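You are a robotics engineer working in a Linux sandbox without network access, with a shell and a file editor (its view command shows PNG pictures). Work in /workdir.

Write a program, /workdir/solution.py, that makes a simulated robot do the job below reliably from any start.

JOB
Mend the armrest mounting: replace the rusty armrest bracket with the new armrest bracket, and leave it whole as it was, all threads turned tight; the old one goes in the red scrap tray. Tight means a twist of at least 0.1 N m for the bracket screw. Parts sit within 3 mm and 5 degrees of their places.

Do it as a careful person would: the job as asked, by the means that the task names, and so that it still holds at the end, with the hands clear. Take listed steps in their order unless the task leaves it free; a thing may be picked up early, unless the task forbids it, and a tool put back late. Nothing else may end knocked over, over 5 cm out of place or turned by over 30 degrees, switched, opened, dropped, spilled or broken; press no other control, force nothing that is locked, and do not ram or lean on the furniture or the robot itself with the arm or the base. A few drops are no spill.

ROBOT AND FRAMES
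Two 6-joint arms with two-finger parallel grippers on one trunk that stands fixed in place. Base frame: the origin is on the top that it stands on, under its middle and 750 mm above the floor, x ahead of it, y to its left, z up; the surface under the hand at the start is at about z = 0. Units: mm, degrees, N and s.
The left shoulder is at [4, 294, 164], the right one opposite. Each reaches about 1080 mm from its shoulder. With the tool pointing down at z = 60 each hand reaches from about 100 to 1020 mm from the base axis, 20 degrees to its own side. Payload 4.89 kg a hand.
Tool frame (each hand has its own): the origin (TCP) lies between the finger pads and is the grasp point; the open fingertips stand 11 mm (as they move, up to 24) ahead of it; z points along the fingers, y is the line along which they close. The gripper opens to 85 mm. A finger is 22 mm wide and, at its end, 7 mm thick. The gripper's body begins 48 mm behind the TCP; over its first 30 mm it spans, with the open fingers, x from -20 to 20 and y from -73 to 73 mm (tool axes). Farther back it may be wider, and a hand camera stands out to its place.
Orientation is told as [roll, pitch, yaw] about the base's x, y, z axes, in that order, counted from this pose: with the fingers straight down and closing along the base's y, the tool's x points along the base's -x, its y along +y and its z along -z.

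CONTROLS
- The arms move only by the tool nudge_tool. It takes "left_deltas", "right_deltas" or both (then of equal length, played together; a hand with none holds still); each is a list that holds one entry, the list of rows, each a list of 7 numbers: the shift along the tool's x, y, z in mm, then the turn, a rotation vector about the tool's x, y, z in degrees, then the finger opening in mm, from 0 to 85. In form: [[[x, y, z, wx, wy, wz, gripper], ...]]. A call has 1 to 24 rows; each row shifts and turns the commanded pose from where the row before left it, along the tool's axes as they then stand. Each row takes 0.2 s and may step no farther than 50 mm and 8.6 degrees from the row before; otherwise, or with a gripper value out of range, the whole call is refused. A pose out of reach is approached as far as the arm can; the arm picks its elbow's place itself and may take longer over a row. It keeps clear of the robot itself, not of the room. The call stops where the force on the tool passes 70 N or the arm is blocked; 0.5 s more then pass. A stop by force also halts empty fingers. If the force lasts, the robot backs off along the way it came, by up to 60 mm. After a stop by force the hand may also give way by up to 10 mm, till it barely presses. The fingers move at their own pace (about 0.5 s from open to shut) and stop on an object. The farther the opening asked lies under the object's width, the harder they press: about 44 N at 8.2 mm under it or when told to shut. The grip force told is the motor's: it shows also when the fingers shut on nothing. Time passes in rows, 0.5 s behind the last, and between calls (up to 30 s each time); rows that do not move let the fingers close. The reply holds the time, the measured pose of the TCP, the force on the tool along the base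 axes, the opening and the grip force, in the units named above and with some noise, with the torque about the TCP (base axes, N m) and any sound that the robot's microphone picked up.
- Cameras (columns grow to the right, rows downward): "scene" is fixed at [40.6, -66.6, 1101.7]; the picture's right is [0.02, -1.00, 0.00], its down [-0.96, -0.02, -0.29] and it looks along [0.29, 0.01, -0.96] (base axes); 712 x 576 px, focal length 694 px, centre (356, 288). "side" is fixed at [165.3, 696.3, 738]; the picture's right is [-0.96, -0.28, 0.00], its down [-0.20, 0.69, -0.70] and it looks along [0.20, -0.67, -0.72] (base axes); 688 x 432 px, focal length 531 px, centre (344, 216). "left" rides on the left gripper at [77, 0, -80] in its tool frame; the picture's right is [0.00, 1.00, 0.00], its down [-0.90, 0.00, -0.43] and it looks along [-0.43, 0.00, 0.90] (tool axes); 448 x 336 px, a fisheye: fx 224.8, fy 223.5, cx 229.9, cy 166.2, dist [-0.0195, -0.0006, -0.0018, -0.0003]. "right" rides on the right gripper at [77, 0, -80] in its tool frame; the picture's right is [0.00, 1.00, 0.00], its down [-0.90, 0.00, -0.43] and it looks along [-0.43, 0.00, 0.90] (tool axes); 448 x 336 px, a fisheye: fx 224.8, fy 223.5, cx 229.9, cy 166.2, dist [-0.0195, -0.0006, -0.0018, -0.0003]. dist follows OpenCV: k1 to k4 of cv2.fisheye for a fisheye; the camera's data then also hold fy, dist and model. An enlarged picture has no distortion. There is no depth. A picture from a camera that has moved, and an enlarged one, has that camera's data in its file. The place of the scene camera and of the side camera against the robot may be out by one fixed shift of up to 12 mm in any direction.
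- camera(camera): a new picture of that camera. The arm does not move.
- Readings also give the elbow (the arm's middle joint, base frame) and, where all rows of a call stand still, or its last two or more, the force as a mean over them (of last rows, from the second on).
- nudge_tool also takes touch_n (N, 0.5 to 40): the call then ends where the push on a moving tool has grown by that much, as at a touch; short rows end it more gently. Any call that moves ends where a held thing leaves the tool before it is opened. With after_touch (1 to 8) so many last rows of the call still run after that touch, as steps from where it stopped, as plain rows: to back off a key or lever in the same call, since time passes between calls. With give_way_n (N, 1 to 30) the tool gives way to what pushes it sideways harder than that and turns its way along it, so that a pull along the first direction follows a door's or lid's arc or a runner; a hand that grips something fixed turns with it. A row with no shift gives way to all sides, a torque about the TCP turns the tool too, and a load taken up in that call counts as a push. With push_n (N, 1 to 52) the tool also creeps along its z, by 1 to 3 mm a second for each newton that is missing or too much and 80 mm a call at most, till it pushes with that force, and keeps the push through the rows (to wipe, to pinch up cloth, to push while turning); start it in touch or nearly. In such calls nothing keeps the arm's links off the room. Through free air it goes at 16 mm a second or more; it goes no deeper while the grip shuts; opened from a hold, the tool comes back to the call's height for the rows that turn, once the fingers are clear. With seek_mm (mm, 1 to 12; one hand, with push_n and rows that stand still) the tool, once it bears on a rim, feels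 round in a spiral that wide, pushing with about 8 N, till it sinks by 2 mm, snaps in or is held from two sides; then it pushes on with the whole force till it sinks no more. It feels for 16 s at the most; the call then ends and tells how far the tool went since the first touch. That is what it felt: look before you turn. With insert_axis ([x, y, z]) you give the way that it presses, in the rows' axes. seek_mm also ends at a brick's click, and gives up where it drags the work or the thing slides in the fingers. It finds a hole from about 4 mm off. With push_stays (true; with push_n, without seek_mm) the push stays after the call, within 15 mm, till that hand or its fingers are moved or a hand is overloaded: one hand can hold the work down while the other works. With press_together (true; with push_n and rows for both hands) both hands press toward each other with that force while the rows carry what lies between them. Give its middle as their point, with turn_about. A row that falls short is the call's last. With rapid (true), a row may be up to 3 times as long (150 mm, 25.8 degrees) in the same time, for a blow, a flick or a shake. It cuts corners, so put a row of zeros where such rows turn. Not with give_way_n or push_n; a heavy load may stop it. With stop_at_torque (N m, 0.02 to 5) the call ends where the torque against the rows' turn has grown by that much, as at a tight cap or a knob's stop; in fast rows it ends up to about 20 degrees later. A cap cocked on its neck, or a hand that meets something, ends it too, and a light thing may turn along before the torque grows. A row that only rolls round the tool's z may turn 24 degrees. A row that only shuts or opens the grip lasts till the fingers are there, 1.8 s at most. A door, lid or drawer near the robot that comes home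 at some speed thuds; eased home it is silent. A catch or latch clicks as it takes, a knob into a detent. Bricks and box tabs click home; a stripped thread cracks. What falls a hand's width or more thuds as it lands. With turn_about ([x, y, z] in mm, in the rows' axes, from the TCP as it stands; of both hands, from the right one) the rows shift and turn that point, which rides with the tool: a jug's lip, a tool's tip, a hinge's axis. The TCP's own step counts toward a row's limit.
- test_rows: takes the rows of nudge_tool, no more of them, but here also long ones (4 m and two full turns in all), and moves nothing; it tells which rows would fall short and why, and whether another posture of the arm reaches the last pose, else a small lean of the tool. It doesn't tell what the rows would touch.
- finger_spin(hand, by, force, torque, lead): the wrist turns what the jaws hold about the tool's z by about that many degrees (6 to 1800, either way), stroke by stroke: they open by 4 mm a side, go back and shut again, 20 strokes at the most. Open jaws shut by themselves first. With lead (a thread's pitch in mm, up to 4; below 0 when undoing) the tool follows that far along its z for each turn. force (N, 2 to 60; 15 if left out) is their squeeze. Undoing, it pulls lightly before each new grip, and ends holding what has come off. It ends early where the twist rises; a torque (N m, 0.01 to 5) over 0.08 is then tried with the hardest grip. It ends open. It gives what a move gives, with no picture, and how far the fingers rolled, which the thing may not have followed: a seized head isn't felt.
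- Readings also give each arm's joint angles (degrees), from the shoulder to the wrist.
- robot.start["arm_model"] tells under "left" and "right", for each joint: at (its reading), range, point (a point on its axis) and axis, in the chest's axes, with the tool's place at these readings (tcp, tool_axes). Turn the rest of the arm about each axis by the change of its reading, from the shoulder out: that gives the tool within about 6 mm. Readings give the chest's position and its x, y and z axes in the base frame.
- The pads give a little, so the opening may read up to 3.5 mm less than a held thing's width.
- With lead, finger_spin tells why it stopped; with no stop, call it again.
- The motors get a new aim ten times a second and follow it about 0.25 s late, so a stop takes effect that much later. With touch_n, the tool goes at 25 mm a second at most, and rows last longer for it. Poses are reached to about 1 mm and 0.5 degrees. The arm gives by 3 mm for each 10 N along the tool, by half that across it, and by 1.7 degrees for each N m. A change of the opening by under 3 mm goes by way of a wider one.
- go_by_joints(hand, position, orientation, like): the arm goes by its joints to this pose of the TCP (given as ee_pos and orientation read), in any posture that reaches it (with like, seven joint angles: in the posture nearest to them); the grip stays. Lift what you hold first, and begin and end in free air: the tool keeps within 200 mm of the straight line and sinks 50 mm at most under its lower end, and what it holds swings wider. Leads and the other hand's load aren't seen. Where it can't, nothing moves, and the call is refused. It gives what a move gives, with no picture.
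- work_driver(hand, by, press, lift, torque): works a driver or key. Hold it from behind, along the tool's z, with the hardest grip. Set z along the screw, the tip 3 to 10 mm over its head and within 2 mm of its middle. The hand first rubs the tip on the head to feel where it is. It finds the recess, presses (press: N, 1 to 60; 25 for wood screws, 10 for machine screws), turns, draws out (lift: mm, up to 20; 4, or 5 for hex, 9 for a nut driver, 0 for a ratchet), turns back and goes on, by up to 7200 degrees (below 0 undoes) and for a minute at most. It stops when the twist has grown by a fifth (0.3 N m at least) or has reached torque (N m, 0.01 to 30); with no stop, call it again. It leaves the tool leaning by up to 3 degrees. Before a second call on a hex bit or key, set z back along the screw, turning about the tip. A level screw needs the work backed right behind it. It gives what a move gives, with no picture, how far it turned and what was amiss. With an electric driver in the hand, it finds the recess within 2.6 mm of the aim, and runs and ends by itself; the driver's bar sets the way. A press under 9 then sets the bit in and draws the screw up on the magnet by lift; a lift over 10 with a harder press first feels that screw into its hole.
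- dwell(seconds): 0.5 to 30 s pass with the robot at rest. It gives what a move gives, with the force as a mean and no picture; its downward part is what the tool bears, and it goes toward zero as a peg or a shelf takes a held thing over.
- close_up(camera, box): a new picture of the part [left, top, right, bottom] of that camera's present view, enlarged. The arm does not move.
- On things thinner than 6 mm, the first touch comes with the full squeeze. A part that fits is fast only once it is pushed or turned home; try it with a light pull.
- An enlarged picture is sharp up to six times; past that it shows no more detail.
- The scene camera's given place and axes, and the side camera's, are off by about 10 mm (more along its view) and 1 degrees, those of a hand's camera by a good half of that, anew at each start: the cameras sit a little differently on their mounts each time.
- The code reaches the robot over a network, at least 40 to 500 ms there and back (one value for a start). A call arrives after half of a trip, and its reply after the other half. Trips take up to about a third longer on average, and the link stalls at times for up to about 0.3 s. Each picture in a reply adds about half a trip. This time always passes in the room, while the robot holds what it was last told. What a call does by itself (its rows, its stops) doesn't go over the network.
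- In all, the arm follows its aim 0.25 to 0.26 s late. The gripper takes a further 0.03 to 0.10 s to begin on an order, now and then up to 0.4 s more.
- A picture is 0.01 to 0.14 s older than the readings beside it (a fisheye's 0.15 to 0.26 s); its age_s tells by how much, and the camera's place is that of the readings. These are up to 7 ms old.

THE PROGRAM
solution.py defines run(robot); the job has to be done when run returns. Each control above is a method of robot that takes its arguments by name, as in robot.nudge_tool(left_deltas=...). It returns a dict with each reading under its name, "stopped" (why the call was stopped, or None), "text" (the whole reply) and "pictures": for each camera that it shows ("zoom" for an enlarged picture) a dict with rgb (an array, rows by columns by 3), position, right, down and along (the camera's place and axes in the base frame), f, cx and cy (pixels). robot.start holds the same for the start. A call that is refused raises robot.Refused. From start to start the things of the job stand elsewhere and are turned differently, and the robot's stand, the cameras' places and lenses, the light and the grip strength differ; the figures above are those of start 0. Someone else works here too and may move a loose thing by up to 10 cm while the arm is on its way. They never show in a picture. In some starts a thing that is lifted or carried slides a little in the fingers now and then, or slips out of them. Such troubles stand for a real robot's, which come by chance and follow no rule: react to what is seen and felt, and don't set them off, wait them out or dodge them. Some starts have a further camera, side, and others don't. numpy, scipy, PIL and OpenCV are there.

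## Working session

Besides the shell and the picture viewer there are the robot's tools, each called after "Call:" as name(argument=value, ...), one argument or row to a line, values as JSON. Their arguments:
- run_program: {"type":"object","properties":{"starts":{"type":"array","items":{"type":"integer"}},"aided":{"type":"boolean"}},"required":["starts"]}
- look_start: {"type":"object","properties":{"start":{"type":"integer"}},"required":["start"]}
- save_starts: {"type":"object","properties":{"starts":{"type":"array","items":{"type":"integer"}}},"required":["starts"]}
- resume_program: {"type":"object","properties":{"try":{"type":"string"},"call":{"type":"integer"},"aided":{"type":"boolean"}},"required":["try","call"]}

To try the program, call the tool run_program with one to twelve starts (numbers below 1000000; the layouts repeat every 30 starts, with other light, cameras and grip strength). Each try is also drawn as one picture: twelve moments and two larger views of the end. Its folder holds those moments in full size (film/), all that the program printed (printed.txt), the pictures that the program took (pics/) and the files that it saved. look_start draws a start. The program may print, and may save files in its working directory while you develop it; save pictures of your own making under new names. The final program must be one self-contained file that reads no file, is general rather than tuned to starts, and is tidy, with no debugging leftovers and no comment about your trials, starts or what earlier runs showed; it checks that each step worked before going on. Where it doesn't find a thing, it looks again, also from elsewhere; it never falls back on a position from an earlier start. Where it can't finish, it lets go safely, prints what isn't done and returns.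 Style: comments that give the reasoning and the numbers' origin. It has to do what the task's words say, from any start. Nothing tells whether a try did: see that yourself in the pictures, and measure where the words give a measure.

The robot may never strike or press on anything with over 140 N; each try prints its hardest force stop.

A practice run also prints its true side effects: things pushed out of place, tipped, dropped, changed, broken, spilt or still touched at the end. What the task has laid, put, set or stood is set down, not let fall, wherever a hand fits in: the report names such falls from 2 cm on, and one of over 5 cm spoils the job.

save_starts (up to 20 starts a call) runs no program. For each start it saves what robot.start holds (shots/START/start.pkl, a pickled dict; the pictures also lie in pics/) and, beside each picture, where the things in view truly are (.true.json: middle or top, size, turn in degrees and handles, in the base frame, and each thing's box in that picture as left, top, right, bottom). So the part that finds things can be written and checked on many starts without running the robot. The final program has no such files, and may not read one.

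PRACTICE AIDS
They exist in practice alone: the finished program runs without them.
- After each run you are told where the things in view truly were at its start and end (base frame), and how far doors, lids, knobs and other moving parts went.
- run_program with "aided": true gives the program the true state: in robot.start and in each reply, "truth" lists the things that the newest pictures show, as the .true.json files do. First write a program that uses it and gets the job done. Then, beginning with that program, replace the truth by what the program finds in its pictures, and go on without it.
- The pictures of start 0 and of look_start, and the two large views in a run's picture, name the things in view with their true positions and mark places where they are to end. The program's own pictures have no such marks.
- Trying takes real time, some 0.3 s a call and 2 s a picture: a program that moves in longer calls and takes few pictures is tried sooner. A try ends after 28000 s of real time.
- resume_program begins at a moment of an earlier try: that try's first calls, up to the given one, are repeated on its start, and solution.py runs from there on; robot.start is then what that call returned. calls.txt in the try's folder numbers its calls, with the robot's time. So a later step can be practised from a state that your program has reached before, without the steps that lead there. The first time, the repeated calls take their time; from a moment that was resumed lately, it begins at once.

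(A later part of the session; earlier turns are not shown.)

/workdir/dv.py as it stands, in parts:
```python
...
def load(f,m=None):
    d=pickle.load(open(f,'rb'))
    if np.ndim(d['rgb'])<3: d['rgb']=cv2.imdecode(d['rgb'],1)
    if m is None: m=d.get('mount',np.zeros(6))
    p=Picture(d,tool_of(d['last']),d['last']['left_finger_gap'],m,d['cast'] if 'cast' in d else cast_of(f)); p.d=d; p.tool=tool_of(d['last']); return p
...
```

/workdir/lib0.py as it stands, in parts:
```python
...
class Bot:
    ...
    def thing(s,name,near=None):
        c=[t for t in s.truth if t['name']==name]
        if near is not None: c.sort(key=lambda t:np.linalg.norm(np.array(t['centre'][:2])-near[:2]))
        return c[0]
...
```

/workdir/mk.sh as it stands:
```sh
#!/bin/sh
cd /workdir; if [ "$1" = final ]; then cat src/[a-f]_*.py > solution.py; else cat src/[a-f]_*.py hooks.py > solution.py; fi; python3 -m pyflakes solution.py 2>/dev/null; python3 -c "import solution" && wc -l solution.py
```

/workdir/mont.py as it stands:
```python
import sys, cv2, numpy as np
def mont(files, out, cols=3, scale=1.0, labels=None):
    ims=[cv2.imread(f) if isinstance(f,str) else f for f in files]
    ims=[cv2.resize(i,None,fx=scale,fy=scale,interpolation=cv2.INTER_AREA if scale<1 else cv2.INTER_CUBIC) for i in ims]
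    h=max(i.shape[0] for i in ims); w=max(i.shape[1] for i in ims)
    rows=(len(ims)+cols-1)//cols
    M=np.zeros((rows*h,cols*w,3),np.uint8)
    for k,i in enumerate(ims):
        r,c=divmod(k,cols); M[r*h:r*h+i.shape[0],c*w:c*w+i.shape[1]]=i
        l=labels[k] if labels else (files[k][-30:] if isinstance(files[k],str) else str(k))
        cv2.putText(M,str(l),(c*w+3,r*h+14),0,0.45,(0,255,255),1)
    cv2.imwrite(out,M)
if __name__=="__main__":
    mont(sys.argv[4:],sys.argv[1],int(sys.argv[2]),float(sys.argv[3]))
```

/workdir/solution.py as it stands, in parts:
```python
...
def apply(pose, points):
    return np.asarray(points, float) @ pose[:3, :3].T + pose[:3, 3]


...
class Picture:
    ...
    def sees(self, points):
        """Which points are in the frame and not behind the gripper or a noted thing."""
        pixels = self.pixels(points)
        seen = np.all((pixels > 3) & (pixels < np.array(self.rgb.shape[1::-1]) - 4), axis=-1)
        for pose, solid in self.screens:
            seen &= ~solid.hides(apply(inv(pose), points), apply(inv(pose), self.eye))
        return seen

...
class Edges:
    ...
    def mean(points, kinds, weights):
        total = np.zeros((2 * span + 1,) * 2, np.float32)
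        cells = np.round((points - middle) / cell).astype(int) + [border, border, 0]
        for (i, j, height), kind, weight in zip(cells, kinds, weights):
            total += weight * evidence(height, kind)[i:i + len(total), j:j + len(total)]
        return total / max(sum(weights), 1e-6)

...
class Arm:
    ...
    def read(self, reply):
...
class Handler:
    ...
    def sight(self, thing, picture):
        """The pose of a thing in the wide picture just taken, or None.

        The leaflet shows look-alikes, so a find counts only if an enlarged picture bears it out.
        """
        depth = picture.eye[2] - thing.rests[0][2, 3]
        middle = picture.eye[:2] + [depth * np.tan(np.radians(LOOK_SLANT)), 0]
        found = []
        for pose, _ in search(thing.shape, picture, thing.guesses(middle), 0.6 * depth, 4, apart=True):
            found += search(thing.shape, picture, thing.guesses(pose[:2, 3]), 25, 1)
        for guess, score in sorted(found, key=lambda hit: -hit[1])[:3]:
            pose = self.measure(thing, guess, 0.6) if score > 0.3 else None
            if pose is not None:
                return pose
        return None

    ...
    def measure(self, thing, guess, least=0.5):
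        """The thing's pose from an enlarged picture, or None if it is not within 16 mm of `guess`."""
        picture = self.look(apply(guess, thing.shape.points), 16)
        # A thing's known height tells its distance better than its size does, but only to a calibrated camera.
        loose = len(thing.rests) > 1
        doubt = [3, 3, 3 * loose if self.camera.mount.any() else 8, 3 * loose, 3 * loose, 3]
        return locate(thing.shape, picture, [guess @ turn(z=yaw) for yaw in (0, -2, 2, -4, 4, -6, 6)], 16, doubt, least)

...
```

View /workdir/v/a.png

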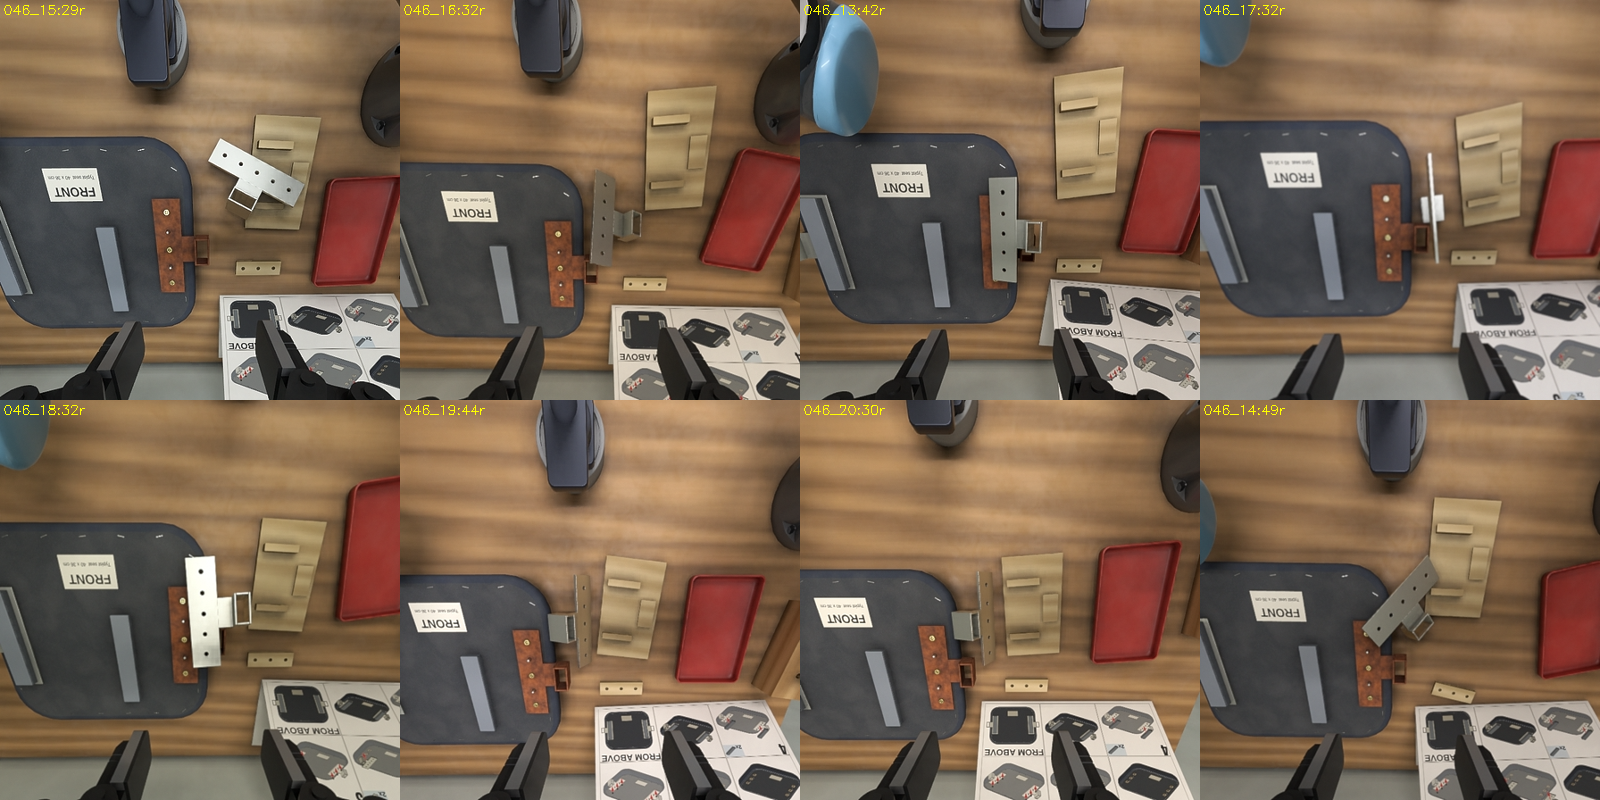

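```bash
cd /workdir && cat > sub.py <<'E'
def sub(f,a,b):
    s=open(f).read(); assert s.count(a)==1,(f,a,s.count(a)); open(f,'w').write(s.replace(a,b))
def cut(f,a,b,new):
    s=open(f).read(); i=s.index(a); j=s.index(b,i); open(f,'w').write(s[:i]+new+s[j:])
G,S,C,A,H,J=['src/'+n+'.py' for n in ('a_geo','b_shapes','c_eye','d_arm','e_handler','f_job')]
E
python3 - <<'E'
from sub import *
sub(H,"""        The leaflet shows look-alikes, so a find counts only if an enlarged picture bears it out.
""","""        The leaflet shows look-alikes, so a find counts only if most of it is in view and an enlarged
        picture bears it out.
""")
sub(H,"""            pose = self.measure(thing, guess, 0.6) if score > 0.3 else None
            if pose is not None:
                return pose
""","""            if score > 0.3 and np.mean(picture.sees(apply(guess, thing.shape.points))) > 0.75:
                pose = self.measure(thing, guess, 0.6)
                if pose is not None:
                    return pose
""")
E
./mk.sh final; awk 'length>120' solution.py
```

```text
1533 solution.py
```

Call:
run_program(
  starts=[210,211,212,213,214,215,216,217,218,219,220,221],
)

```text
start 210: the program ran to its end; ended at 735 s after 441 calls; force stops 0; side effects: none; picture: runs/047_start210/film.png
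truly, at the start (base frame, mm): armrest bracket middle [304.0, 89.0, 37.0], turned -105.0 degrees; armrest bracket middle [405.0, -430.0, 79.0], turned 90.0 degrees; screw cover middle [405.0, -95.0, 84.0], turned -90.0 degrees; screw cover middle [405.0, -405.0, 84.0], turned -90.0 degrees; rusty armrest bracket middle [405.0, -70.0, 79.0], turned -90.0 degrees; scrap top [243.0, 256.0, 4.0], turned -90.0 degrees; seat leaflet middle [628.0, 211.0, 133.0], turned -91.0 degrees; typist seat middle [405.0, -250.0, 43.0], turned -90.0 degrees; screw block middle [465.0, 90.0, 6.0], turned -90.0 degrees; bracket rest middle [304.0, 89.0, 14.0], turned -105.0 degrees; cross screwdriver middle [344.0, 450.0, 101.0], turned 15.0 degrees
truly, at the end (base frame, mm): armrest bracket middle [401.0, -68.0, 79.0], turned -89.0 degrees; armrest bracket middle [406.0, -428.0, 79.0], turned 91.0 degrees; screw cover middle [402.0, -93.0, 84.0], turned -89.0 degrees; screw cover middle [406.0, -403.0, 84.0], turned -89.0 degrees; rusty armrest bracket middle [243.0, 247.0, 21.0], turned -90.0 degrees; scrap top [243.0, 256.0, 4.0], turned -90.0 degrees; typist seat middle [404.0, -248.0, 43.0], turned -89.0 degrees; screw block middle [465.0, 91.0, 6.0], turned -90.0 degrees; bracket rest middle [304.0, 89.0, 14.0], turned -105.0 degrees; seat leaflet middle [628.0, 211.0, 133.0], turned -91.0 degrees
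truly, parts that move: way bar (green end pushed in: it drives in; red: o slides from -5 (shut) to 5 (open) mm: -5 at the start, -5 to 5 on the way, 5 at the end; electric cross screwdriver shaft turns from 0 (shut) to 360 (open) degrees: 0 at the start, -0.1 to 18137.3 on the way, 10485.3 at the end
done: the things found
done: the cover taken off
done: screw 1 undone
done: screw 2 undone
done: screw 3 undone
done: the driver put back
done: screw 1 taken out
done: screw 2 taken out
done: screw 3 taken out
done: the rusty bracket in the tray
done: the new bracket on the pins
done: screw 3 put in
done: screw 2 put in
done: screw 1 put in
done: screw 1 driven tight
done: screw 2 driven tight
done: screw 3 driven tight
done: the driver put back
done: the cover put on

start 211: the program ran to its end; ended at 664 s after 437 calls; force stops 0; side effects: none; picture: runs/047_start211/film.png
truly, at the start (base frame, mm): armrest bracket middle [264.0, 203.0, 37.0], turned -116.0 degrees; armrest bracket middle [405.0, -330.0, 79.0], turned 90.0 degrees; screw cover middle [405.0, 5.0, 84.0], turned -90.0 degrees; screw cover middle [405.0, -305.0, 84.0], turned -90.0 degrees; rusty armrest bracket middle [405.0, 30.0, 79.0], turned -90.0 degrees; scrap top [333.0, 404.0, 4.0], turned -90.0 degrees; seat leaflet middle [601.0, 339.0, 133.0], turned -92.0 degrees; screw block middle [465.0, 190.0, 6.0], turned -90.0 degrees; cross screwdriver middle [423.0, 536.0, 101.0], turned -1.0 degrees; electric cross screwdriver middle [339.0, 538.0, 159.0], turned -1.0 degrees; red scrap tray middle [333.0, 404.0, 13.0], turned -90.0 degrees; typist seat middle [405.0, -150.0, 43.0], turned -90.0 degrees; bracket rest middle [264.0, 203.0, 14.0], turned -116.0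 degrees; way bar (green end pushed in: it drives in; red: o middle [339.0, 543.0, 108.0], slid to -5.0 (shut -5.0, open 5.0); tool block middle [382.0, 536.0, 35.0], turned -1.0 degrees; electric cross screwdriver shaft middle [339.0, 537.0, 55.0], turned to 0.0 degrees (shut 0.0, open 360.0)
truly, at the end (base frame, mm): armrest bracket middle [406.0, 30.0, 79.0], turned -90.0 degrees; armrest bracket middle [405.0, -330.0, 79.0], turned 90.0 degrees; screw cover middle [405.0, 5.0, 84.0], turned -90.0 degrees; screw cover middle [405.0, -305.0, 84.0], turned -90.0 degrees; rusty armrest bracket middle [335.0, 395.0, 21.0], turned -90.0 degrees; scrap top [333.0, 404.0, 4.0], turned -90.0 degrees; typist seat middle [405.0, -150.0, 43.0], turned -90.0 degrees; screw block middle [465.0, 189.0, 6.0], turned -90.0 degrees; bracket rest middle [264.0, 203.0, 14.0], turned -116.0 degrees; seat leaflet middle [601.0, 339.0, 133.0], turned -92.0 degrees
truly, parts that move: way bar (green end pushed in: it drives in; red: o slides from -5 (shut) to 5 (open) mm: -5 at the start, -5 to 5 on the way, 5 at the end; electric cross screwdriver shaft turns from 0 (shut) to 360 (open) degrees: 0 at the start, 0 to 14897.4 on the way, 5604.5 at the end
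done: the things found
done: the cover taken off
done: screw 1 undone
done: screw 2 undone
done: screw 3 undone
done: the driver put back
done: screw 1 taken out
done: screw 2 taken out
done: screw 3 taken out
done: the rusty bracket in the tray
done: the new bracket on the pins
done: screw 3 put in
done: screw 2 put in
done: screw 1 put in
done: screw 1 driven tight
done: screw 2 driven tight
done: screw 3 driven tight
done: the driver put back
done: the cover put on

start 212: the program ran to its end; ended at 659 s after 458 calls; force stops 0; side effects: none; picture: runs/047_start212/film.png
truly, at the start (base frame, mm): armrest bracket middle [219.0, 197.0, 37.0], turned -54.0 degrees; armrest bracket middle [405.0, -330.0, 79.0], turned 90.0 degrees; screw cover middle [405.0, 5.0, 84.0], turned -90.0 degrees; screw cover middle [405.0, -305.0, 84.0], turned -90.0 degrees; rusty armrest bracket middle [405.0, 30.0, 79.0], turned -90.0 degrees; scrap top [353.0, 395.0, 4.0], turned -92.0 degrees; seat leaflet middle [622.0, 325.0, 133.0], turned -91.0 degrees; screw block middle [465.0, 190.0, 6.0], turned -90.0 degrees; typist seat middle [405.0, -150.0, 43.0], turned -90.0 degrees; cross screwdriver middle [361.0, 528.0, 101.0], turned -7.0 degrees; red scrap tray middle [353.0, 395.0, 13.0], turned -92.0 degrees; electric cross screwdriver middle [278.0, 539.0, 159.0], turned -7.0 degrees; way bar (green end pushed in: it drives in; red: o middle [278.0, 544.0, 108.0], slid to -5.0 (shut -5.0, open 5.0); bracket rest middle [219.0, 197.0, 14.0], turned -54.0 degrees
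truly, at the end (base frame, mm): armrest bracket middle [405.0, 29.0, 79.0], turned -90.0 degrees; armrest bracket middle [405.0, -330.0, 79.0], turned 90.0 degrees; screw cover middle [405.0, 5.0, 84.0], turned -90.0 degrees; screw cover middle [405.0, -305.0, 84.0], turned -90.0 degrees; rusty armrest bracket middle [355.0, 387.0, 21.0], turned -93.0 degrees; scrap top [353.0, 395.0, 4.0], turned -92.0 degrees; typist seat middle [405.0, -150.0, 43.0], turned -90.0 degrees; screw block middle [465.0, 188.0, 6.0], turned -90.0 degrees; bracket rest middle [219.0, 197.0, 14.0], turned -54.0 degrees; seat leaflet middle [622.0, 325.0, 133.0], turned -91.0 degrees
truly, parts that move: way bar (green end pushed in: it drives in; red: o slides from -5 (shut) to 5 (open) mm: -5 at the start, -5 to 5 on the way, 5 at the end; electric cross screwdriver shaft turns from 0 (shut) to 360 (open) degrees: 0 at the start, 0 to 16678.4 on the way, 7323.9 at the end
done: the things found
done: the cover taken off
done: screw 1 undone
done: screw 2 undone
done: screw 3 undone
done: the driver put back
done: screw 1 taken out
done: screw 2 taken out
done: screw 3 taken out
done: the rusty bracket in the tray
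done: the new bracket on the pins
done: screw 3 put in
done: screw 2 put in
done: screw 1 put in
done: screw 1 driven tight
done: screw 2 driven tight
done: screw 3 driven tight
done: the driver put back
done: the cover put on

start 213: the program ran to its end; ended at 654 s after 464 calls; force stops 0; side effects: none; picture: runs/047_start213/film.png
truly, at the start (base frame, mm): armrest bracket middle [239.0, 84.0, 37.0], turned -63.0 degrees; armrest bracket middle [355.0, -430.0, 79.0], turned 90.0 degrees; screw cover middle [355.0, -95.0, 84.0], turned -90.0 degrees; screw cover middle [355.0, -405.0, 84.0], turned -90.0 degrees; rusty armrest bracket middle [355.0, -70.0, 79.0], turned -90.0 degrees; scrap top [248.0, 299.0, 4.0], turned -94.0 degrees; seat leaflet middle [563.0, 253.0, 133.0], turned -85.0 degrees; screw block middle [415.0, 90.0, 6.0], turned -90.0 degrees; typist seat middle [355.0, -250.0, 43.0], turned -90.0 degrees; cross screwdriver middle [364.0, 447.0, 101.0], turned 1.0 degrees; bracket rest middle [239.0, 84.0, 14.0], turned -63.0 degrees
truly, at the end (base frame, mm): armrest bracket middle [354.0, -70.0, 79.0], turned -90.0 degrees; armrest bracket middle [355.0, -430.0, 79.0], turned 90.0 degrees; screw cover middle [355.0, -95.0, 84.0], turned -89.0 degrees; screw cover middle [355.0, -405.0, 84.0], turned -90.0 degrees; rusty armrest bracket middle [261.0, 289.0, 21.0], turned -94.0 degrees; scrap top [248.0, 299.0, 4.0], turned -94.0 degrees; typist seat middle [355.0, -250.0, 43.0], turned -90.0 degrees; screw block middle [415.0, 86.0, 6.0], turned -90.0 degrees; bracket rest middle [239.0, 84.0, 14.0], turned -63.0 degrees; seat leaflet middle [563.0, 253.0, 133.0], turned -85.0 degrees
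truly, parts that move: way bar (green end pushed in: it drives in; red: o slides from -5 (shut) to 5 (open) mm: -5 at the start, -5 to 5 on the way, 5 at the end; electric cross screwdriver shaft turns from 0 (shut) to 360 (open) degrees: 0 at the start, -0.1 to 14535.8 on the way, 7819.1 at the end
done: the things found
done: the cover taken off
done: screw 1 undone
done: screw 2 undone
done: screw 3 undone
done: the driver put back
done: screw 1 taken out
done: screw 2 taken out
done: screw 3 taken out
done: the rusty bracket in the tray
done: the new bracket on the pins
done: screw 3 put in
done: screw 2 put in
done: screw 1 put in
done: screw 1 driven tight
done: screw 2 driven tight
done: screw 3 driven tight
done: the driver put back
done: the cover put on

start 214: the program ran to its end; ended at 799 s after 466 calls; force stops 0; side effects: none; picture: runs/047_start214/film.png
truly, at the start (base frame, mm): armrest bracket middle [323.0, 178.0, 37.0], turned -82.0 degrees; armrest bracket middle [405.0, -330.0, 79.0], turned 90.0 degrees; screw cover middle [405.0, 5.0, 84.0], turned -90.0 degrees; screw cover middle [405.0, -305.0, 84.0], turned -90.0 degrees; rusty armrest bracket middle [405.0, 30.0, 79.0], turned -90.0 degrees; scrap top [349.0, 358.0, 4.0], turned -85.0 degrees; seat leaflet middle [606.0, 354.0, 133.0], turned -89.0 degrees; typist seat middle [405.0, -150.0, 43.0], turned -90.0 degrees; screw block middle [465.0, 190.0, 6.0], turned -90.0 degrees; cross screwdriver middle [422.0, 529.0, 101.0], turned -11.0 degrees; electric cross screwdriver middle [340.0, 546.0, 159.0], turned -11.0 degrees; bracket rest middle [323.0, 178.0, 14.0], turned -82.0 degrees; red scrap tray middle [349.0, 358.0, 13.0], turned -85.0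 degrees; way bar (green end pushed in: it drives in; red: o middle [341.0, 550.0, 108.0], slid to -5.0 (shut -5.0, open 5.0); tool block middle [382.0, 537.0, 35.0], turned -11.0 degrees; electric cross screwdriver shaft middle [340.0, 545.0, 55.0], turned to 0.0 degrees (shut 0.0, open 360.0)
truly, at the end (base frame, mm): armrest bracket middle [405.0, 30.0, 79.0], turned -90.0 degrees; armrest bracket middle [405.0, -330.0, 79.0], turned 90.0 degrees; screw cover middle [405.0, 5.0, 84.0], turned -90.0 degrees; screw cover middle [405.0, -305.0, 84.0], turned -90.0 degrees; rusty armrest bracket middle [350.0, 350.0, 21.0], turned -85.0 degrees; scrap top [349.0, 358.0, 4.0], turned -85.0 degrees; typist seat middle [405.0, -150.0, 43.0], turned -90.0 degrees; screw block middle [465.0, 189.0, 6.0], turned -90.0 degrees; bracket rest middle [324.0, 177.0, 14.0], turned -83.0 degrees; seat leaflet middle [606.0, 354.0, 133.0], turned -89.0 degrees
truly, parts that move: way bar (green end pushed in: it drives in; red: o slides from -5 (shut) to 5 (open) mm: -5 at the start, -5 to 5 on the way, 5 at the end; electric cross screwdriver shaft turns from 0 (shut) to 360 (open) degrees: 0 at the start, 0 to 15747.8 on the way, 7794.3 at the end
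done: the things found
done: the cover taken off
done: screw 1 undone
done: screw 2 undone
done: screw 3 undone
done: the driver put back
done: screw 1 taken out
done: screw 2 taken out
done: screw 3 taken out
done: the rusty bracket in the tray
trouble: stopped in row 8 (left hand): the held thing left the tool; the commanded pose is now the measured one
done: the new bracket on the pins
done: screw 3 put in
done: screw 2 put in
done: screw 1 put in
done: screw 1 driven tight
done: screw 2 driven tight
done: screw 3 driven tight
done: the driver put back
done: the cover put on

start 215: the program ran to its end; ended at 667 s after 432 calls; force stops 0; side effects: none; picture: runs/047_start215/film.png
truly, at the start (base frame, mm): armrest bracket middle [238.0, 49.0, 37.0], turned -89.0 degrees; armrest bracket middle [405.0, -430.0, 79.0], turned 90.0 degrees; screw cover middle [405.0, -95.0, 84.0], turned -90.0 degrees; screw cover middle [405.0, -405.0, 84.0], turned -90.0 degrees; rusty armrest bracket middle [405.0, -70.0, 79.0], turned -90.0 degrees; scrap top [359.0, 265.0, 4.0], turned -77.0 degrees; seat leaflet middle [620.0, 207.0, 133.0], turned -88.0 degrees; screw block middle [465.0, 90.0, 6.0], turned -90.0 degrees; typist seat middle [405.0, -250.0, 43.0], turned -90.0 degrees; red scrap tray middle [359.0, 265.0, 13.0], turned -77.0 degrees; cross screwdriver middle [327.0, 424.0, 101.0], turned -2.0 degrees; bracket rest middle [238.0, 49.0, 14.0], turned -89.0 degrees
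truly, at the end (base frame, mm): armrest bracket middle [406.0, -69.0, 79.0], turned -90.0 degrees; armrest bracket middle [405.0, -430.0, 79.0], turned 90.0 degrees; screw cover middle [406.0, -95.0, 84.0], turned -90.0 degrees; screw cover middle [405.0, -405.0, 84.0], turned -90.0 degrees; rusty armrest bracket middle [362.0, 256.0, 21.0], turned -78.0 degrees; scrap top [359.0, 265.0, 4.0], turned -77.0 degrees; typist seat middle [405.0, -250.0, 43.0], turned -90.0 degrees; screw block middle [465.0, 90.0, 6.0], turned -90.0 degrees; bracket rest middle [238.0, 49.0, 14.0], turned -89.0 degrees; seat leaflet middle [620.0, 207.0, 133.0], turned -88.0 degrees
truly, parts that move: way bar (green end pushed in: it drives in; red: o slides from -5 (shut) to 5 (open) mm: -5 at the start, -5 to 5 on the way, 5 at the end; electric cross screwdriver shaft turns from 0 (shut) to 360 (open) degrees: 0 at the start, -0.1 to 14901.4 on the way, 7983.8 at the end
done: the things found
done: the cover taken off
done: screw 1 undone
done: screw 2 undone
done: screw 3 undone
done: the driver put back
done: screw 1 taken out
done: screw 2 taken out
done: screw 3 taken out
done: the rusty bracket in the tray
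done: the new bracket on the pins
done: screw 3 put in
done: screw 2 put in
done: screw 1 put in
done: screw 1 driven tight
done: screw 2 driven tight
done: screw 3 driven tight
done: the driver put back
done: the cover put on

start 216: the program ran to its end; ended at 675 s after 446 calls; force stops 0; side effects: none; picture: runs/047_start216/film.png
truly, at the start (base frame, mm): armrest bracket middle [231.0, 154.0, 37.0], turned -103.0 degrees; armrest bracket middle [405.0, -380.0, 79.0], turned 90.0 degrees; screw cover middle [405.0, -45.0, 84.0], turned -90.0 degrees; screw cover middle [405.0, -355.0, 84.0], turned -90.0 degrees; rusty armrest bracket middle [405.0, -20.0, 79.0], turned -90.0 degrees; scrap top [329.0, 334.0, 4.0], turned -96.0 degrees; seat leaflet middle [619.0, 329.0, 133.0], turned -91.0 degrees; typist seat middle [405.0, -200.0, 43.0], turned -90.0 degrees; screw block middle [465.0, 140.0, 6.0], turned -90.0 degrees; cross screwdriver middle [322.0, 487.0, 101.0], turned -1.0 degrees; red scrap tray middle [329.0, 334.0, 13.0], turned -96.0 degrees; electric cross screwdriver middle [238.0, 490.0, 159.0], turned -1.0 degrees; bracket rest middle [231.0, 154.0, 14.0], turned -103.0 degrees
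truly, at the end (base frame, mm): armrest bracket middle [404.0, -21.0, 79.0], turned -90.0 degrees; armrest bracket middle [405.0, -381.0, 79.0], turned 90.0 degrees; screw cover middle [404.0, -46.0, 84.0], turned -90.0 degrees; screw cover middle [405.0, -356.0, 84.0], turned -90.0 degrees; rusty armrest bracket middle [329.0, 324.0, 21.0], turned -96.0 degrees; scrap top [329.0, 334.0, 4.0], turned -96.0 degrees; typist seat middle [405.0, -201.0, 43.0], turned -90.0 degrees; screw block middle [465.0, 140.0, 6.0], turned -90.0 degrees; bracket rest middle [231.0, 154.0, 14.0], turned -103.0 degrees
truly, parts that move: way bar (green end pushed in: it drives in; red: o slides from -5 (shut) to 5 (open) mm: -5 at the start, -5 to 5 on the way, 5 at the end; electric cross screwdriver shaft turns from 0 (shut) to 360 (open) degrees: 0 at the start, 0 to 14800.6 on the way, 6062.6 at the end
done: the things found
done: the cover taken off
done: screw 1 undone
done: screw 2 undone
done: screw 3 undone
done: the driver put back
done: screw 1 taken out
done: screw 2 taken out
done: screw 3 taken out
done: the rusty bracket in the tray
done: the new bracket on the pins
done: screw 3 put in
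done: screw 2 put in
done: screw 1 put in
done: screw 1 driven tight
done: screw 2 driven tight
done: screw 3 driven tight
done: the driver put back
done: the cover put on

start 217: the program ran to its end; ended at 614 s after 442 calls; force stops 0; side effects: none; picture: runs/047_start217/film.png
truly, at the start (base frame, mm): armrest bracket middle [271.0, 208.0, 37.0], turned -105.0 degrees; armrest bracket middle [405.0, -330.0, 79.0], turned 90.0 degrees; screw cover middle [405.0, 5.0, 84.0], turned -90.0 degrees; screw cover middle [405.0, -305.0, 84.0], turned -90.0 degrees; rusty armrest bracket middle [405.0, 30.0, 79.0], turned -90.0 degrees; scrap top [345.0, 410.0, 4.0], turned -90.0 degrees; seat leaflet middle [602.0, 339.0, 133.0], turned -89.0 degrees; typist seat middle [405.0, -150.0, 43.0], turned -90.0 degrees; cross screwdriver middle [427.0, 553.0, 101.0], turned 3.0 degrees; electric cross screwdriver middle [343.0, 551.0, 159.0], turned 3.0 degrees; way bar (green end pushed in: it drives in; red: o middle [343.0, 555.0, 108.0], slid to -5.0 (shut -5.0, open 5.0); screw block middle [465.0, 190.0, 6.0], turned -90.0 degrees; tool block middle [386.0, 551.0, 35.0], turned 3.0 degrees; electric cross screwdriver shaft middle [343.0, 550.0, 55.0], turned to 0.0 degrees (shut 0.0, open 360.0); red scrap tray middle [345.0, 410.0, 13.0], turned -90.0 degrees
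truly, at the end (base frame, mm): armrest bracket middle [405.0, 30.0, 79.0], turned -90.0 degrees; armrest bracket middle [405.0, -330.0, 79.0], turned 90.0 degrees; screw cover middle [405.0, 5.0, 84.0], turned -90.0 degrees; screw cover middle [405.0, -305.0, 84.0], turned -90.0 degrees; rusty armrest bracket middle [345.0, 401.0, 21.0], turned -90.0 degrees; scrap top [345.0, 410.0, 4.0], turned -90.0 degrees; typist seat middle [405.0, -150.0, 43.0], turned -90.0 degrees; screw block middle [464.0, 191.0, 6.0], turned -90.0 degrees; bracket rest middle [271.0, 208.0, 14.0], turned -105.0 degrees; seat leaflet middle [602.0, 339.0, 133.0], turned -89.0 degrees
truly, parts that move: way bar (green end pushed in: it drives in; red: o slides from -5 (shut) to 5 (open) mm: -5 at the start, -5 to 5 on the way, 5 at the end; electric cross screwdriver shaft turns from 0 (shut) to 360 (open) degrees: 0 at the start, -0.1 to 16590.8 on the way, 9083.8 at the end
done: the things found
done: the cover taken off
done: screw 1 undone
done: screw 2 undone
done: screw 3 undone
done: the driver put back
done: screw 1 taken out
done: screw 2 taken out
done: screw 3 taken out
done: the rusty bracket in the tray
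done: the new bracket on the pins
done: screw 3 put in
done: screw 2 put in
done: screw 1 put in
done: screw 1 driven tight
done: screw 2 driven tight
done: screw 3 driven tight
done: the driver put back
done: the cover put on

start 218: the program ran to its end; ended at 408 s after 300 calls; force stops 0; side effects: none; picture: runs/047_start218/film.png
truly, at the start (base frame, mm): armrest bracket middle [206.0, 109.0, 37.0], turned -98.0 degrees; armrest bracket middle [355.0, -380.0, 79.0], turned 90.0 degrees; screw cover middle [355.0, -45.0, 84.0], turned -90.0 degrees; screw cover middle [355.0, -355.0, 84.0], turned -90.0 degrees; rusty armrest bracket middle [355.0, -20.0, 79.0], turned -90.0 degrees; scrap top [289.0, 337.0, 4.0], turned -94.0 degrees; seat leaflet middle [561.0, 327.0, 133.0], turned -93.0 degrees; screw block middle [415.0, 140.0, 6.0], turned -90.0 degrees; cross screwdriver middle [335.0, 482.0, 101.0], turned 3.0 degrees; typist seat middle [355.0, -200.0, 43.0], turned -90.0 degrees; electric cross screwdriver middle [251.0, 478.0, 159.0], turned 3.0 degrees
truly, at the end (base frame, mm): armrest bracket middle [206.0, 109.0, 37.0], turned -98.0 degrees; armrest bracket middle [355.0, -380.0, 79.0], turned 90.0 degrees; bracket screw middle [416.0, 175.0, 12.0], turned 123.0 degrees; bracket screw middle [415.0, 141.0, 12.0], turned 135.0 degrees; bracket screw middle [416.0, 107.0, 12.0], turned -71.0 degrees; screw cover middle [391.0, -156.0, 79.0], turned -90.0 degrees; screw cover middle [355.0, -355.0, 84.0], turned -90.0 degrees; rusty armrest bracket middle [332.0, -241.0, 91.0], turned 179.0 degrees; scrap top [342.0, 320.0, 4.0], turned -101.0 degrees; typist seat middle [355.0, -200.0, 43.0], turned -90.0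 degrees
truly, parts that move: way bar (green end pushed in: it drives in; red: o slides from -5 (shut) to 5 (open) mm: -5 at the start, -5 to -5 on the way, -5 at the end; electric cross screwdriver shaft turns from 0 (shut) to 360 (open) degrees: 0 at the start, -0.1 to 17176.1 on the way, 17176.1 at the end
done: the things found
done: the cover taken off
done: screw 1 undone
done: screw 2 undone
done: screw 3 undone
done: the driver put back
done: screw 1 taken out
done: screw 2 taken out
done: screw 3 taken out
trouble: the rusty bracket stopped 32.3 mm short of its place
trouble: stopped in row 6 (left hand): the held thing left the tool; the commanded pose is now the measured one
trouble: stopped in row 4 (left hand): the arm was blocked (forearm on something outside); the commanded pose is now the measured one
stopped: the red tray was not found within reach
not done: the rusty bracket in the tray; the new bracket on the pins; screw 3 put in; screw 2 put in; screw 1 put in; screw 1 driven tight; screw 2 driven tight; screw 3 driven tight; the driver put back; the cover put on

start 219: the program ran to its end; ended at 618 s after 440 calls; force stops 0; side effects: none; picture: runs/047_start219/film.png
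truly, at the start (base frame, mm): armrest bracket middle [207.0, 192.0, 37.0], turned -94.0 degrees; armrest bracket middle [405.0, -330.0, 79.0], turned 90.0 degrees; screw cover middle [405.0, 5.0, 84.0], turned -90.0 degrees; screw cover middle [405.0, -305.0, 84.0], turned -90.0 degrees; rusty armrest bracket middle [405.0, 30.0, 79.0], turned -90.0 degrees; scrap top [359.0, 397.0, 4.0], turned -93.0 degrees; seat leaflet middle [614.0, 368.0, 133.0], turned -90.0 degrees; cross screwdriver middle [434.0, 525.0, 101.0], turned 0.0 degrees; typist seat middle [405.0, -150.0, 43.0], turned -90.0 degrees; screw block middle [465.0, 190.0, 6.0], turned -90.0 degrees; electric cross screwdriver middle [350.0, 525.0, 159.0], turned 0.0 degrees; way bar (green end pushed in: it drives in; red: o middle [350.0, 530.0, 108.0], slid to -5.0 (shut -5.0, open 5.0); red scrap tray middle [359.0, 397.0, 13.0], turned -93.0 degrees; tool block middle [393.0, 525.0, 35.0], turned 0.0 degrees; electric cross screwdriver shaft middle [350.0, 525.0, 55.0], turned to 0.0 degrees (shut 0.0, open 360.0)
truly, at the end (base frame, mm): armrest bracket middle [405.0, 29.0, 79.0], turned -90.0 degrees; armrest bracket middle [405.0, -330.0, 79.0], turned 90.0 degrees; screw cover middle [405.0, 5.0, 84.0], turned -91.0 degrees; screw cover middle [405.0, -305.0, 84.0], turned -90.0 degrees; rusty armrest bracket middle [360.0, 388.0, 21.0], turned -93.0 degrees; scrap top [359.0, 397.0, 4.0], turned -93.0 degrees; typist seat middle [405.0, -150.0, 43.0], turned -90.0 degrees; screw block middle [465.0, 190.0, 6.0], turned -90.0 degrees; bracket rest middle [207.0, 192.0, 14.0], turned -94.0 degrees
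truly, parts that move: way bar (green end pushed in: it drives in; red: o slides from -5 (shut) to 5 (open) mm: -5 at the start, -5 to 5 on the way, 5 at the end; electric cross screwdriver shaft turns from 0 (shut) to 360 (open) degrees: 0 at the start, -0.1 to 14470.1 on the way, 5016.2 at the end
done: the things found
done: the cover taken off
done: screw 1 undone
done: screw 2 undone
done: screw 3 undone
done: the driver put back
done: screw 1 taken out
done: screw 2 taken out
done: screw 3 taken out
done: the rusty bracket in the tray
done: the new bracket on the pins
done: screw 3 put in
done: screw 2 put in
done: screw 1 put in
done: screw 1 driven tight
done: screw 2 driven tight
done: screw 3 driven tight
done: the driver put back
done: the cover put on

start 220: the program ran to its end; ended at 697 s after 452 calls; force stops 0; side effects: none; picture: runs/047_start220/film.png
truly, at the start (base frame, mm): armrest bracket middle [251.0, 97.0, 37.0], turned -97.0 degrees; armrest bracket middle [405.0, -430.0, 79.0], turned 90.0 degrees; screw cover middle [405.0, -95.0, 84.0], turned -90.0 degrees; screw cover middle [405.0, -405.0, 84.0], turned -90.0 degrees; rusty armrest bracket middle [405.0, -70.0, 79.0], turned -90.0 degrees; scrap top [256.0, 260.0, 4.0], turned -93.0 degrees; seat leaflet middle [625.0, 218.0, 133.0], turned -91.0 degrees; screw block middle [465.0, 90.0, 6.0], turned -90.0 degrees; typist seat middle [405.0, -250.0, 43.0], turned -90.0 degrees; cross screwdriver middle [398.0, 422.0, 101.0], turned -15.0 degrees; bracket rest middle [251.0, 97.0, 14.0], turned -97.0 degrees; electric cross screwdriver middle [318.0, 445.0, 159.0], turned -15.0 degrees; red scrap tray middle [256.0, 260.0, 13.0], turned -93.0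 degrees
truly, at the end (base frame, mm): armrest bracket middle [406.0, -69.0, 79.0], turned -90.0 degrees; armrest bracket middle [405.0, -429.0, 79.0], turned 90.0 degrees; screw cover middle [405.0, -94.0, 84.0], turned -90.0 degrees; screw cover middle [405.0, -404.0, 84.0], turned -90.0 degrees; rusty armrest bracket middle [257.0, 252.0, 21.0], turned -93.0 degrees; scrap top [256.0, 260.0, 4.0], turned -93.0 degrees; typist seat middle [405.0, -249.0, 43.0], turned -90.0 degrees; screw block middle [465.0, 92.0, 6.0], turned -90.0 degrees; bracket rest middle [251.0, 97.0, 14.0], turned -97.0 degrees; seat leaflet middle [625.0, 218.0, 133.0], turned -91.0 degrees
truly, parts that move: way bar (green end pushed in: it drives in; red: o slides from -5 (shut) to 5 (open) mm: -5 at the start, -5 to 5 on the way, 5 at the end; electric cross screwdriver shaft turns from 0 (shut) to 360 (open) degrees: 0 at the start, 0 to 15202.8 on the way, 6798.2 at the end
done: the things found
done: the cover taken off
done: screw 1 undone
trouble: the bit met no screw
done: screw 2 undone
done: screw 3 undone
done: the driver put back
done: screw 1 taken out
done: screw 2 taken out
done: screw 3 taken out
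done: the rusty bracket in the tray
done: the new bracket on the pins
done: screw 3 put in
done: screw 2 put in
done: screw 1 put in
done: screw 1 driven tight
done: screw 2 driven tight
done: screw 3 driven tight
done: the driver put back
done: the cover put on

start 221: the program ran to its end; ended at 653 s after 460 calls; force stops 0; side effects: none; picture: runs/047_start221/film.png
truly, at the start (base frame, mm): armrest bracket middle [236.0, 76.0, 37.0], turned -110.0 degrees; armrest bracket middle [405.0, -430.0, 79.0], turned 90.0 degrees; screw cover middle [405.0, -95.0, 84.0], turned -90.0 degrees; screw cover middle [405.0, -405.0, 84.0], turned -90.0 degrees; rusty armrest bracket middle [405.0, -70.0, 79.0], turned -90.0 degrees; scrap top [258.0, 315.0, 4.0], turned -96.0 degrees; screw block middle [465.0, 90.0, 6.0], turned -90.0 degrees; seat leaflet middle [612.0, 281.0, 133.0], turned -90.0 degrees; typist seat middle [405.0, -250.0, 43.0], turned -90.0 degrees; bracket rest middle [236.0, 76.0, 14.0], turned -110.0 degrees
truly, at the end (base frame, mm): armrest bracket middle [403.0, -71.0, 79.0], turned -89.0 degrees; armrest bracket middle [406.0, -431.0, 79.0], turned 90.0 degrees; screw cover middle [404.0, -96.0, 84.0], turned -89.0 degrees; screw cover middle [405.0, -406.0, 84.0], turned -90.0 degrees; rusty armrest bracket middle [269.0, 302.0, 21.0], turned -97.0 degrees; scrap top [258.0, 315.0, 4.0], turned -96.0 degrees; typist seat middle [405.0, -251.0, 43.0], turned -90.0 degrees; screw block middle [465.0, 90.0, 6.0], turned -90.0 degrees; bracket rest middle [236.0, 76.0, 14.0], turned -110.0 degrees
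truly, parts that move: way bar (green end pushed in: it drives in; red: o slides from -5 (shut) to 5 (open) mm: -5 at the start, -5 to 5 on the way, 5 at the end; electric cross screwdriver shaft turns from 0 (shut) to 360 (open) degrees: 0 at the start, 0 to 14861.7 on the way, 7020.6 at the end
done: the things found
done: the cover taken off
done: screw 1 undone
done: screw 2 undone
done: screw 3 undone
done: the driver put back
done: screw 1 taken out
done: screw 2 taken out
done: screw 3 taken out
done: the rusty bracket in the tray
done: the new bracket on the pins
done: screw 3 put in
done: screw 2 put in
done: screw 1 put in
done: screw 1 driven tight
done: screw 2 driven tight
done: screw 3 driven tight
done: the driver put back
done: the cover put on
```

```bash
cd /workdir; cp solution.py /tmp/solution_047.py; rm -rf /tmp/src_047; cp -r src /tmp/src_047; ls runs/047_start218 runs/047_start218/film; ls runs/047_start218/pics | tail -30 | tr '\n' ' '; sed -n '185,300p' runs/047_start218/calls.txt | cut -c1-170 | grep -v test_rows | head -70
```

```text
runs/047_start218:
calls.txt
film
film.png
pics
printed.txt
solution.py

runs/047_start218/film:
00_0s.png
01_23s.png
02_42s.png
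03_65s.png
04_90s.png
05_118s.png
06_142s.png
07_180s.png
08_222s.png
09_278s.png
10_328s.png
11_408s.png
278_zoom.json 278_zoom.png 281_zoom.json 281_zoom.png 282_zoom.json 282_zoom.png 285_zoom.json 285_zoom.png 295_zoom.json 295_zoom.png 305_zoom.json 305_zoom.png 309_zoom.json 309_zoom.png 312_zoom.json 312_zoom.png 315_zoom.json 315_zoom.png 318_zoom.json 318_zoom.png 321_zoom.json 321_zoom.png 324_zoom.json 324_zoom.png 329_zoom.json 329_zoom.png 332_zoom.json 332_zoom.png 335_zoom.json 335_zoom.png 185 261.1 s close_up
186 264.0 s nudge_tool
187 264.0 s close_up
188 265.1 s nudge_tool
189 266.0 s nudge_tool
190 268.0 s nudge_tool
191 269.6 s nudge_tool
192 270.6 s nudge_tool
193 272.1 s nudge_tool
194 272.2 s close_up
196 277.0 s nudge_tool
197 277.0 s close_up
199 278.1 s nudge_tool
200 279.5 s nudge_tool
201 280.9 s nudge_tool
202 282.5 s nudge_tool
203 284.1 s nudge_tool
204 285.3 s nudge_tool
206 290.7 s nudge_tool
207 290.8 s close_up
209 293.9 s nudge_tool
210 293.9 s close_up
211 296.5 s nudge_tool
212 297.2 s nudge_tool
213 299.0 s nudge_tool
214 300.2 s nudge_tool
215 301.0 s nudge_tool
216 301.8 s nudge_tool
217 302.8 s nudge_tool
218 303.6 s nudge_tool
219 304.3 s nudge_tool
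220 305.5 s nudge_tool
221 306.3 s nudge_tool
222 307.1 s nudge_tool
223 308.5 s nudge_tool
224 309.3 s nudge_tool
225 310.1 s nudge_tool
226 311.6 s nudge_tool
227 312.4 s nudge_tool
228 313.4 s nudge_tool
229 314.9 s nudge_tool
230 315.7 s nudge_tool
231 316.9 s nudge_tool
232 318.1 s nudge_tool
233 318.9 s nudge_tool
234 320.2 s nudge_tool
236 322.0 s nudge_tool
237 323.2 s nudge_tool
238 325.0 s nudge_tool
240 327.6 s nudge_tool
241 327.6 s close_up
243 333.1 s nudge_tool
244 333.1 s close_up
245 336.6 s close_up
247 342.2 s nudge_tool
248 342.2 s close_up
250 343.4 s nudge_tool
251 344.8 s nudge_tool
252 347.2 s nudge_tool
253 348.0 s nudge_tool
254 349.9 s nudge_tool
256 351.1 s nudge_tool
257 351.2 s close_up
259 352.4 s nudge_tool
260 354.0 s nudge_tool
261 355.4 s nudge_tool
262 357.0 s nudge_tool
263 358.8 s nudge_tool
264 360.0 s nudge_tool
266 363.2 s nudge_tool
```

View /workdir/runs/047_start218/film.png

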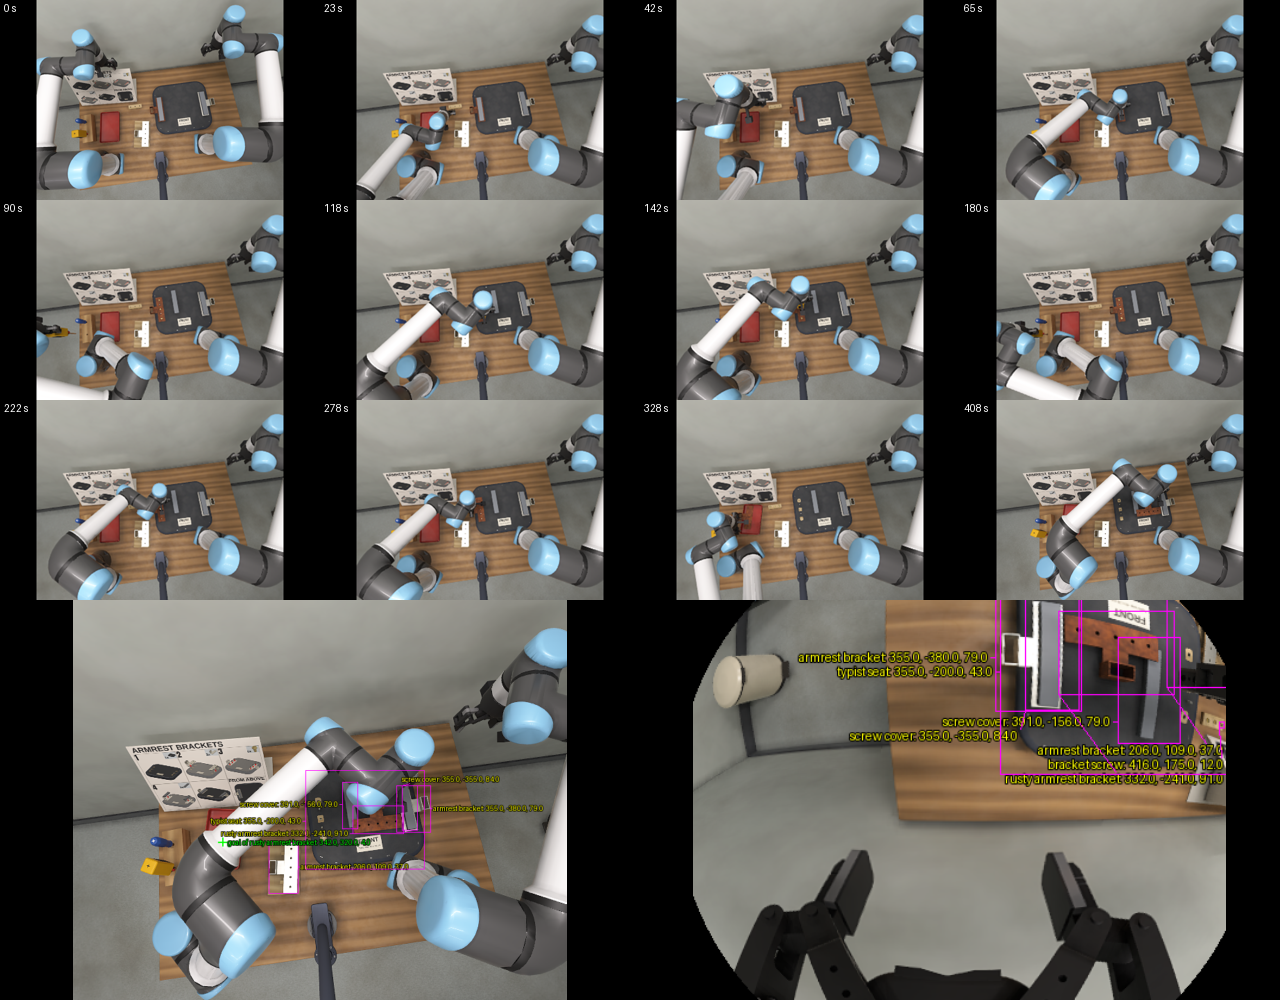

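```bash
cd /workdir && ls runs/047_start218/pics | grep png | tail -20 | tr '\n' ' '; sed -n '266,300p' runs/047_start218/calls.txt | cut -c1-50 | tr '\n' ';'; python3 - <<'E'
import glob,cv2,json
from mont import mont
fs=sorted(glob.glob('runs/047_start218/pics/*_zoom.png'))[-18:]
ims=[]
for f in fs:
    im=cv2.imread(f); z=265/max(im.shape); ims.append(cv2.resize(im,None,fx=z,fy=z,interpolation=cv2.INTER_AREA))
    print(f[-12:-9],[round(c) for c in json.load(open(f[:-3]+'json'))['position']],end='; ')
mont(ims,'v/a.png',6,1,[f[-12:-9] for f in fs])
E
```

```text
220_zoom.png 227_zoom.png 230_zoom.png 241_zoom.png 245_zoom.png 278_zoom.png 281_zoom.png 282_zoom.png 285_zoom.png 295_zoom.png 305_zoom.png 309_zoom.png 312_zoom.png 315_zoom.png 318_zoom.png 321_zoom.png 324_zoom.png 329_zoom.png 332_zoom.png 335_zoom.png 266 363.2 s nudge_tool;267 363.3 s close_up;268 363.8 s test_rows;269 367.9 s nudge_tool;270 368.0 s close_up;271 368.4 s test_rows;272 370.4 s nudge_tool;273 370.5 s close_up;274 370.9 s test_rows;275 374.3 s nudge_tool;276 374.4 s close_up;277 374.8 s test_rows;278 378.0 s nudge_tool;279 378.1 s close_up;280 378.5 s test_rows;281 382.9 s nudge_tool;282 382.9 s close_up;283 383.4 s test_rows;284 386.6 s nudge_tool;285 386.6 s close_up;286 387.2 s test_rows;287 389.9 s nudge_tool;288 390.9 s nudge_tool;289 391.0 s close_up;290 391.4 s test_rows;291 393.8 s nudge_tool;292 393.9 s close_up;293 394.4 s test_rows;294 397.1 s nudge_tool;295 397.2 s close_up;296 401.4 s nudge_tool;297 404.3 s nudge_tool;298 405.2 s nudge_tool;299 407.0 s nudge_tool;300 408.4 s nudge_tool;230 [358, -59, 229]; 241 [289, 335, 395]; 245 [287, 271, 155]; 278 [290, 287, 230]; 281 [213, 304, 500]; 282 [213, 304, 500]; 285 [348, 293, 159]; 295 [354, 297, 160]; 305 [290, 338, 396]; 309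 [220, 337, 499]; 312 [218, 452, 501]; 315 [259, 178, 501]; 318 [387, 402, 500]; 321 [132, 97, 502]; 324 [388, 101, 500]; 329 [260, -31, 499]; 332 [389, -151, 496]; 335 [180, -199, 502]; 
```

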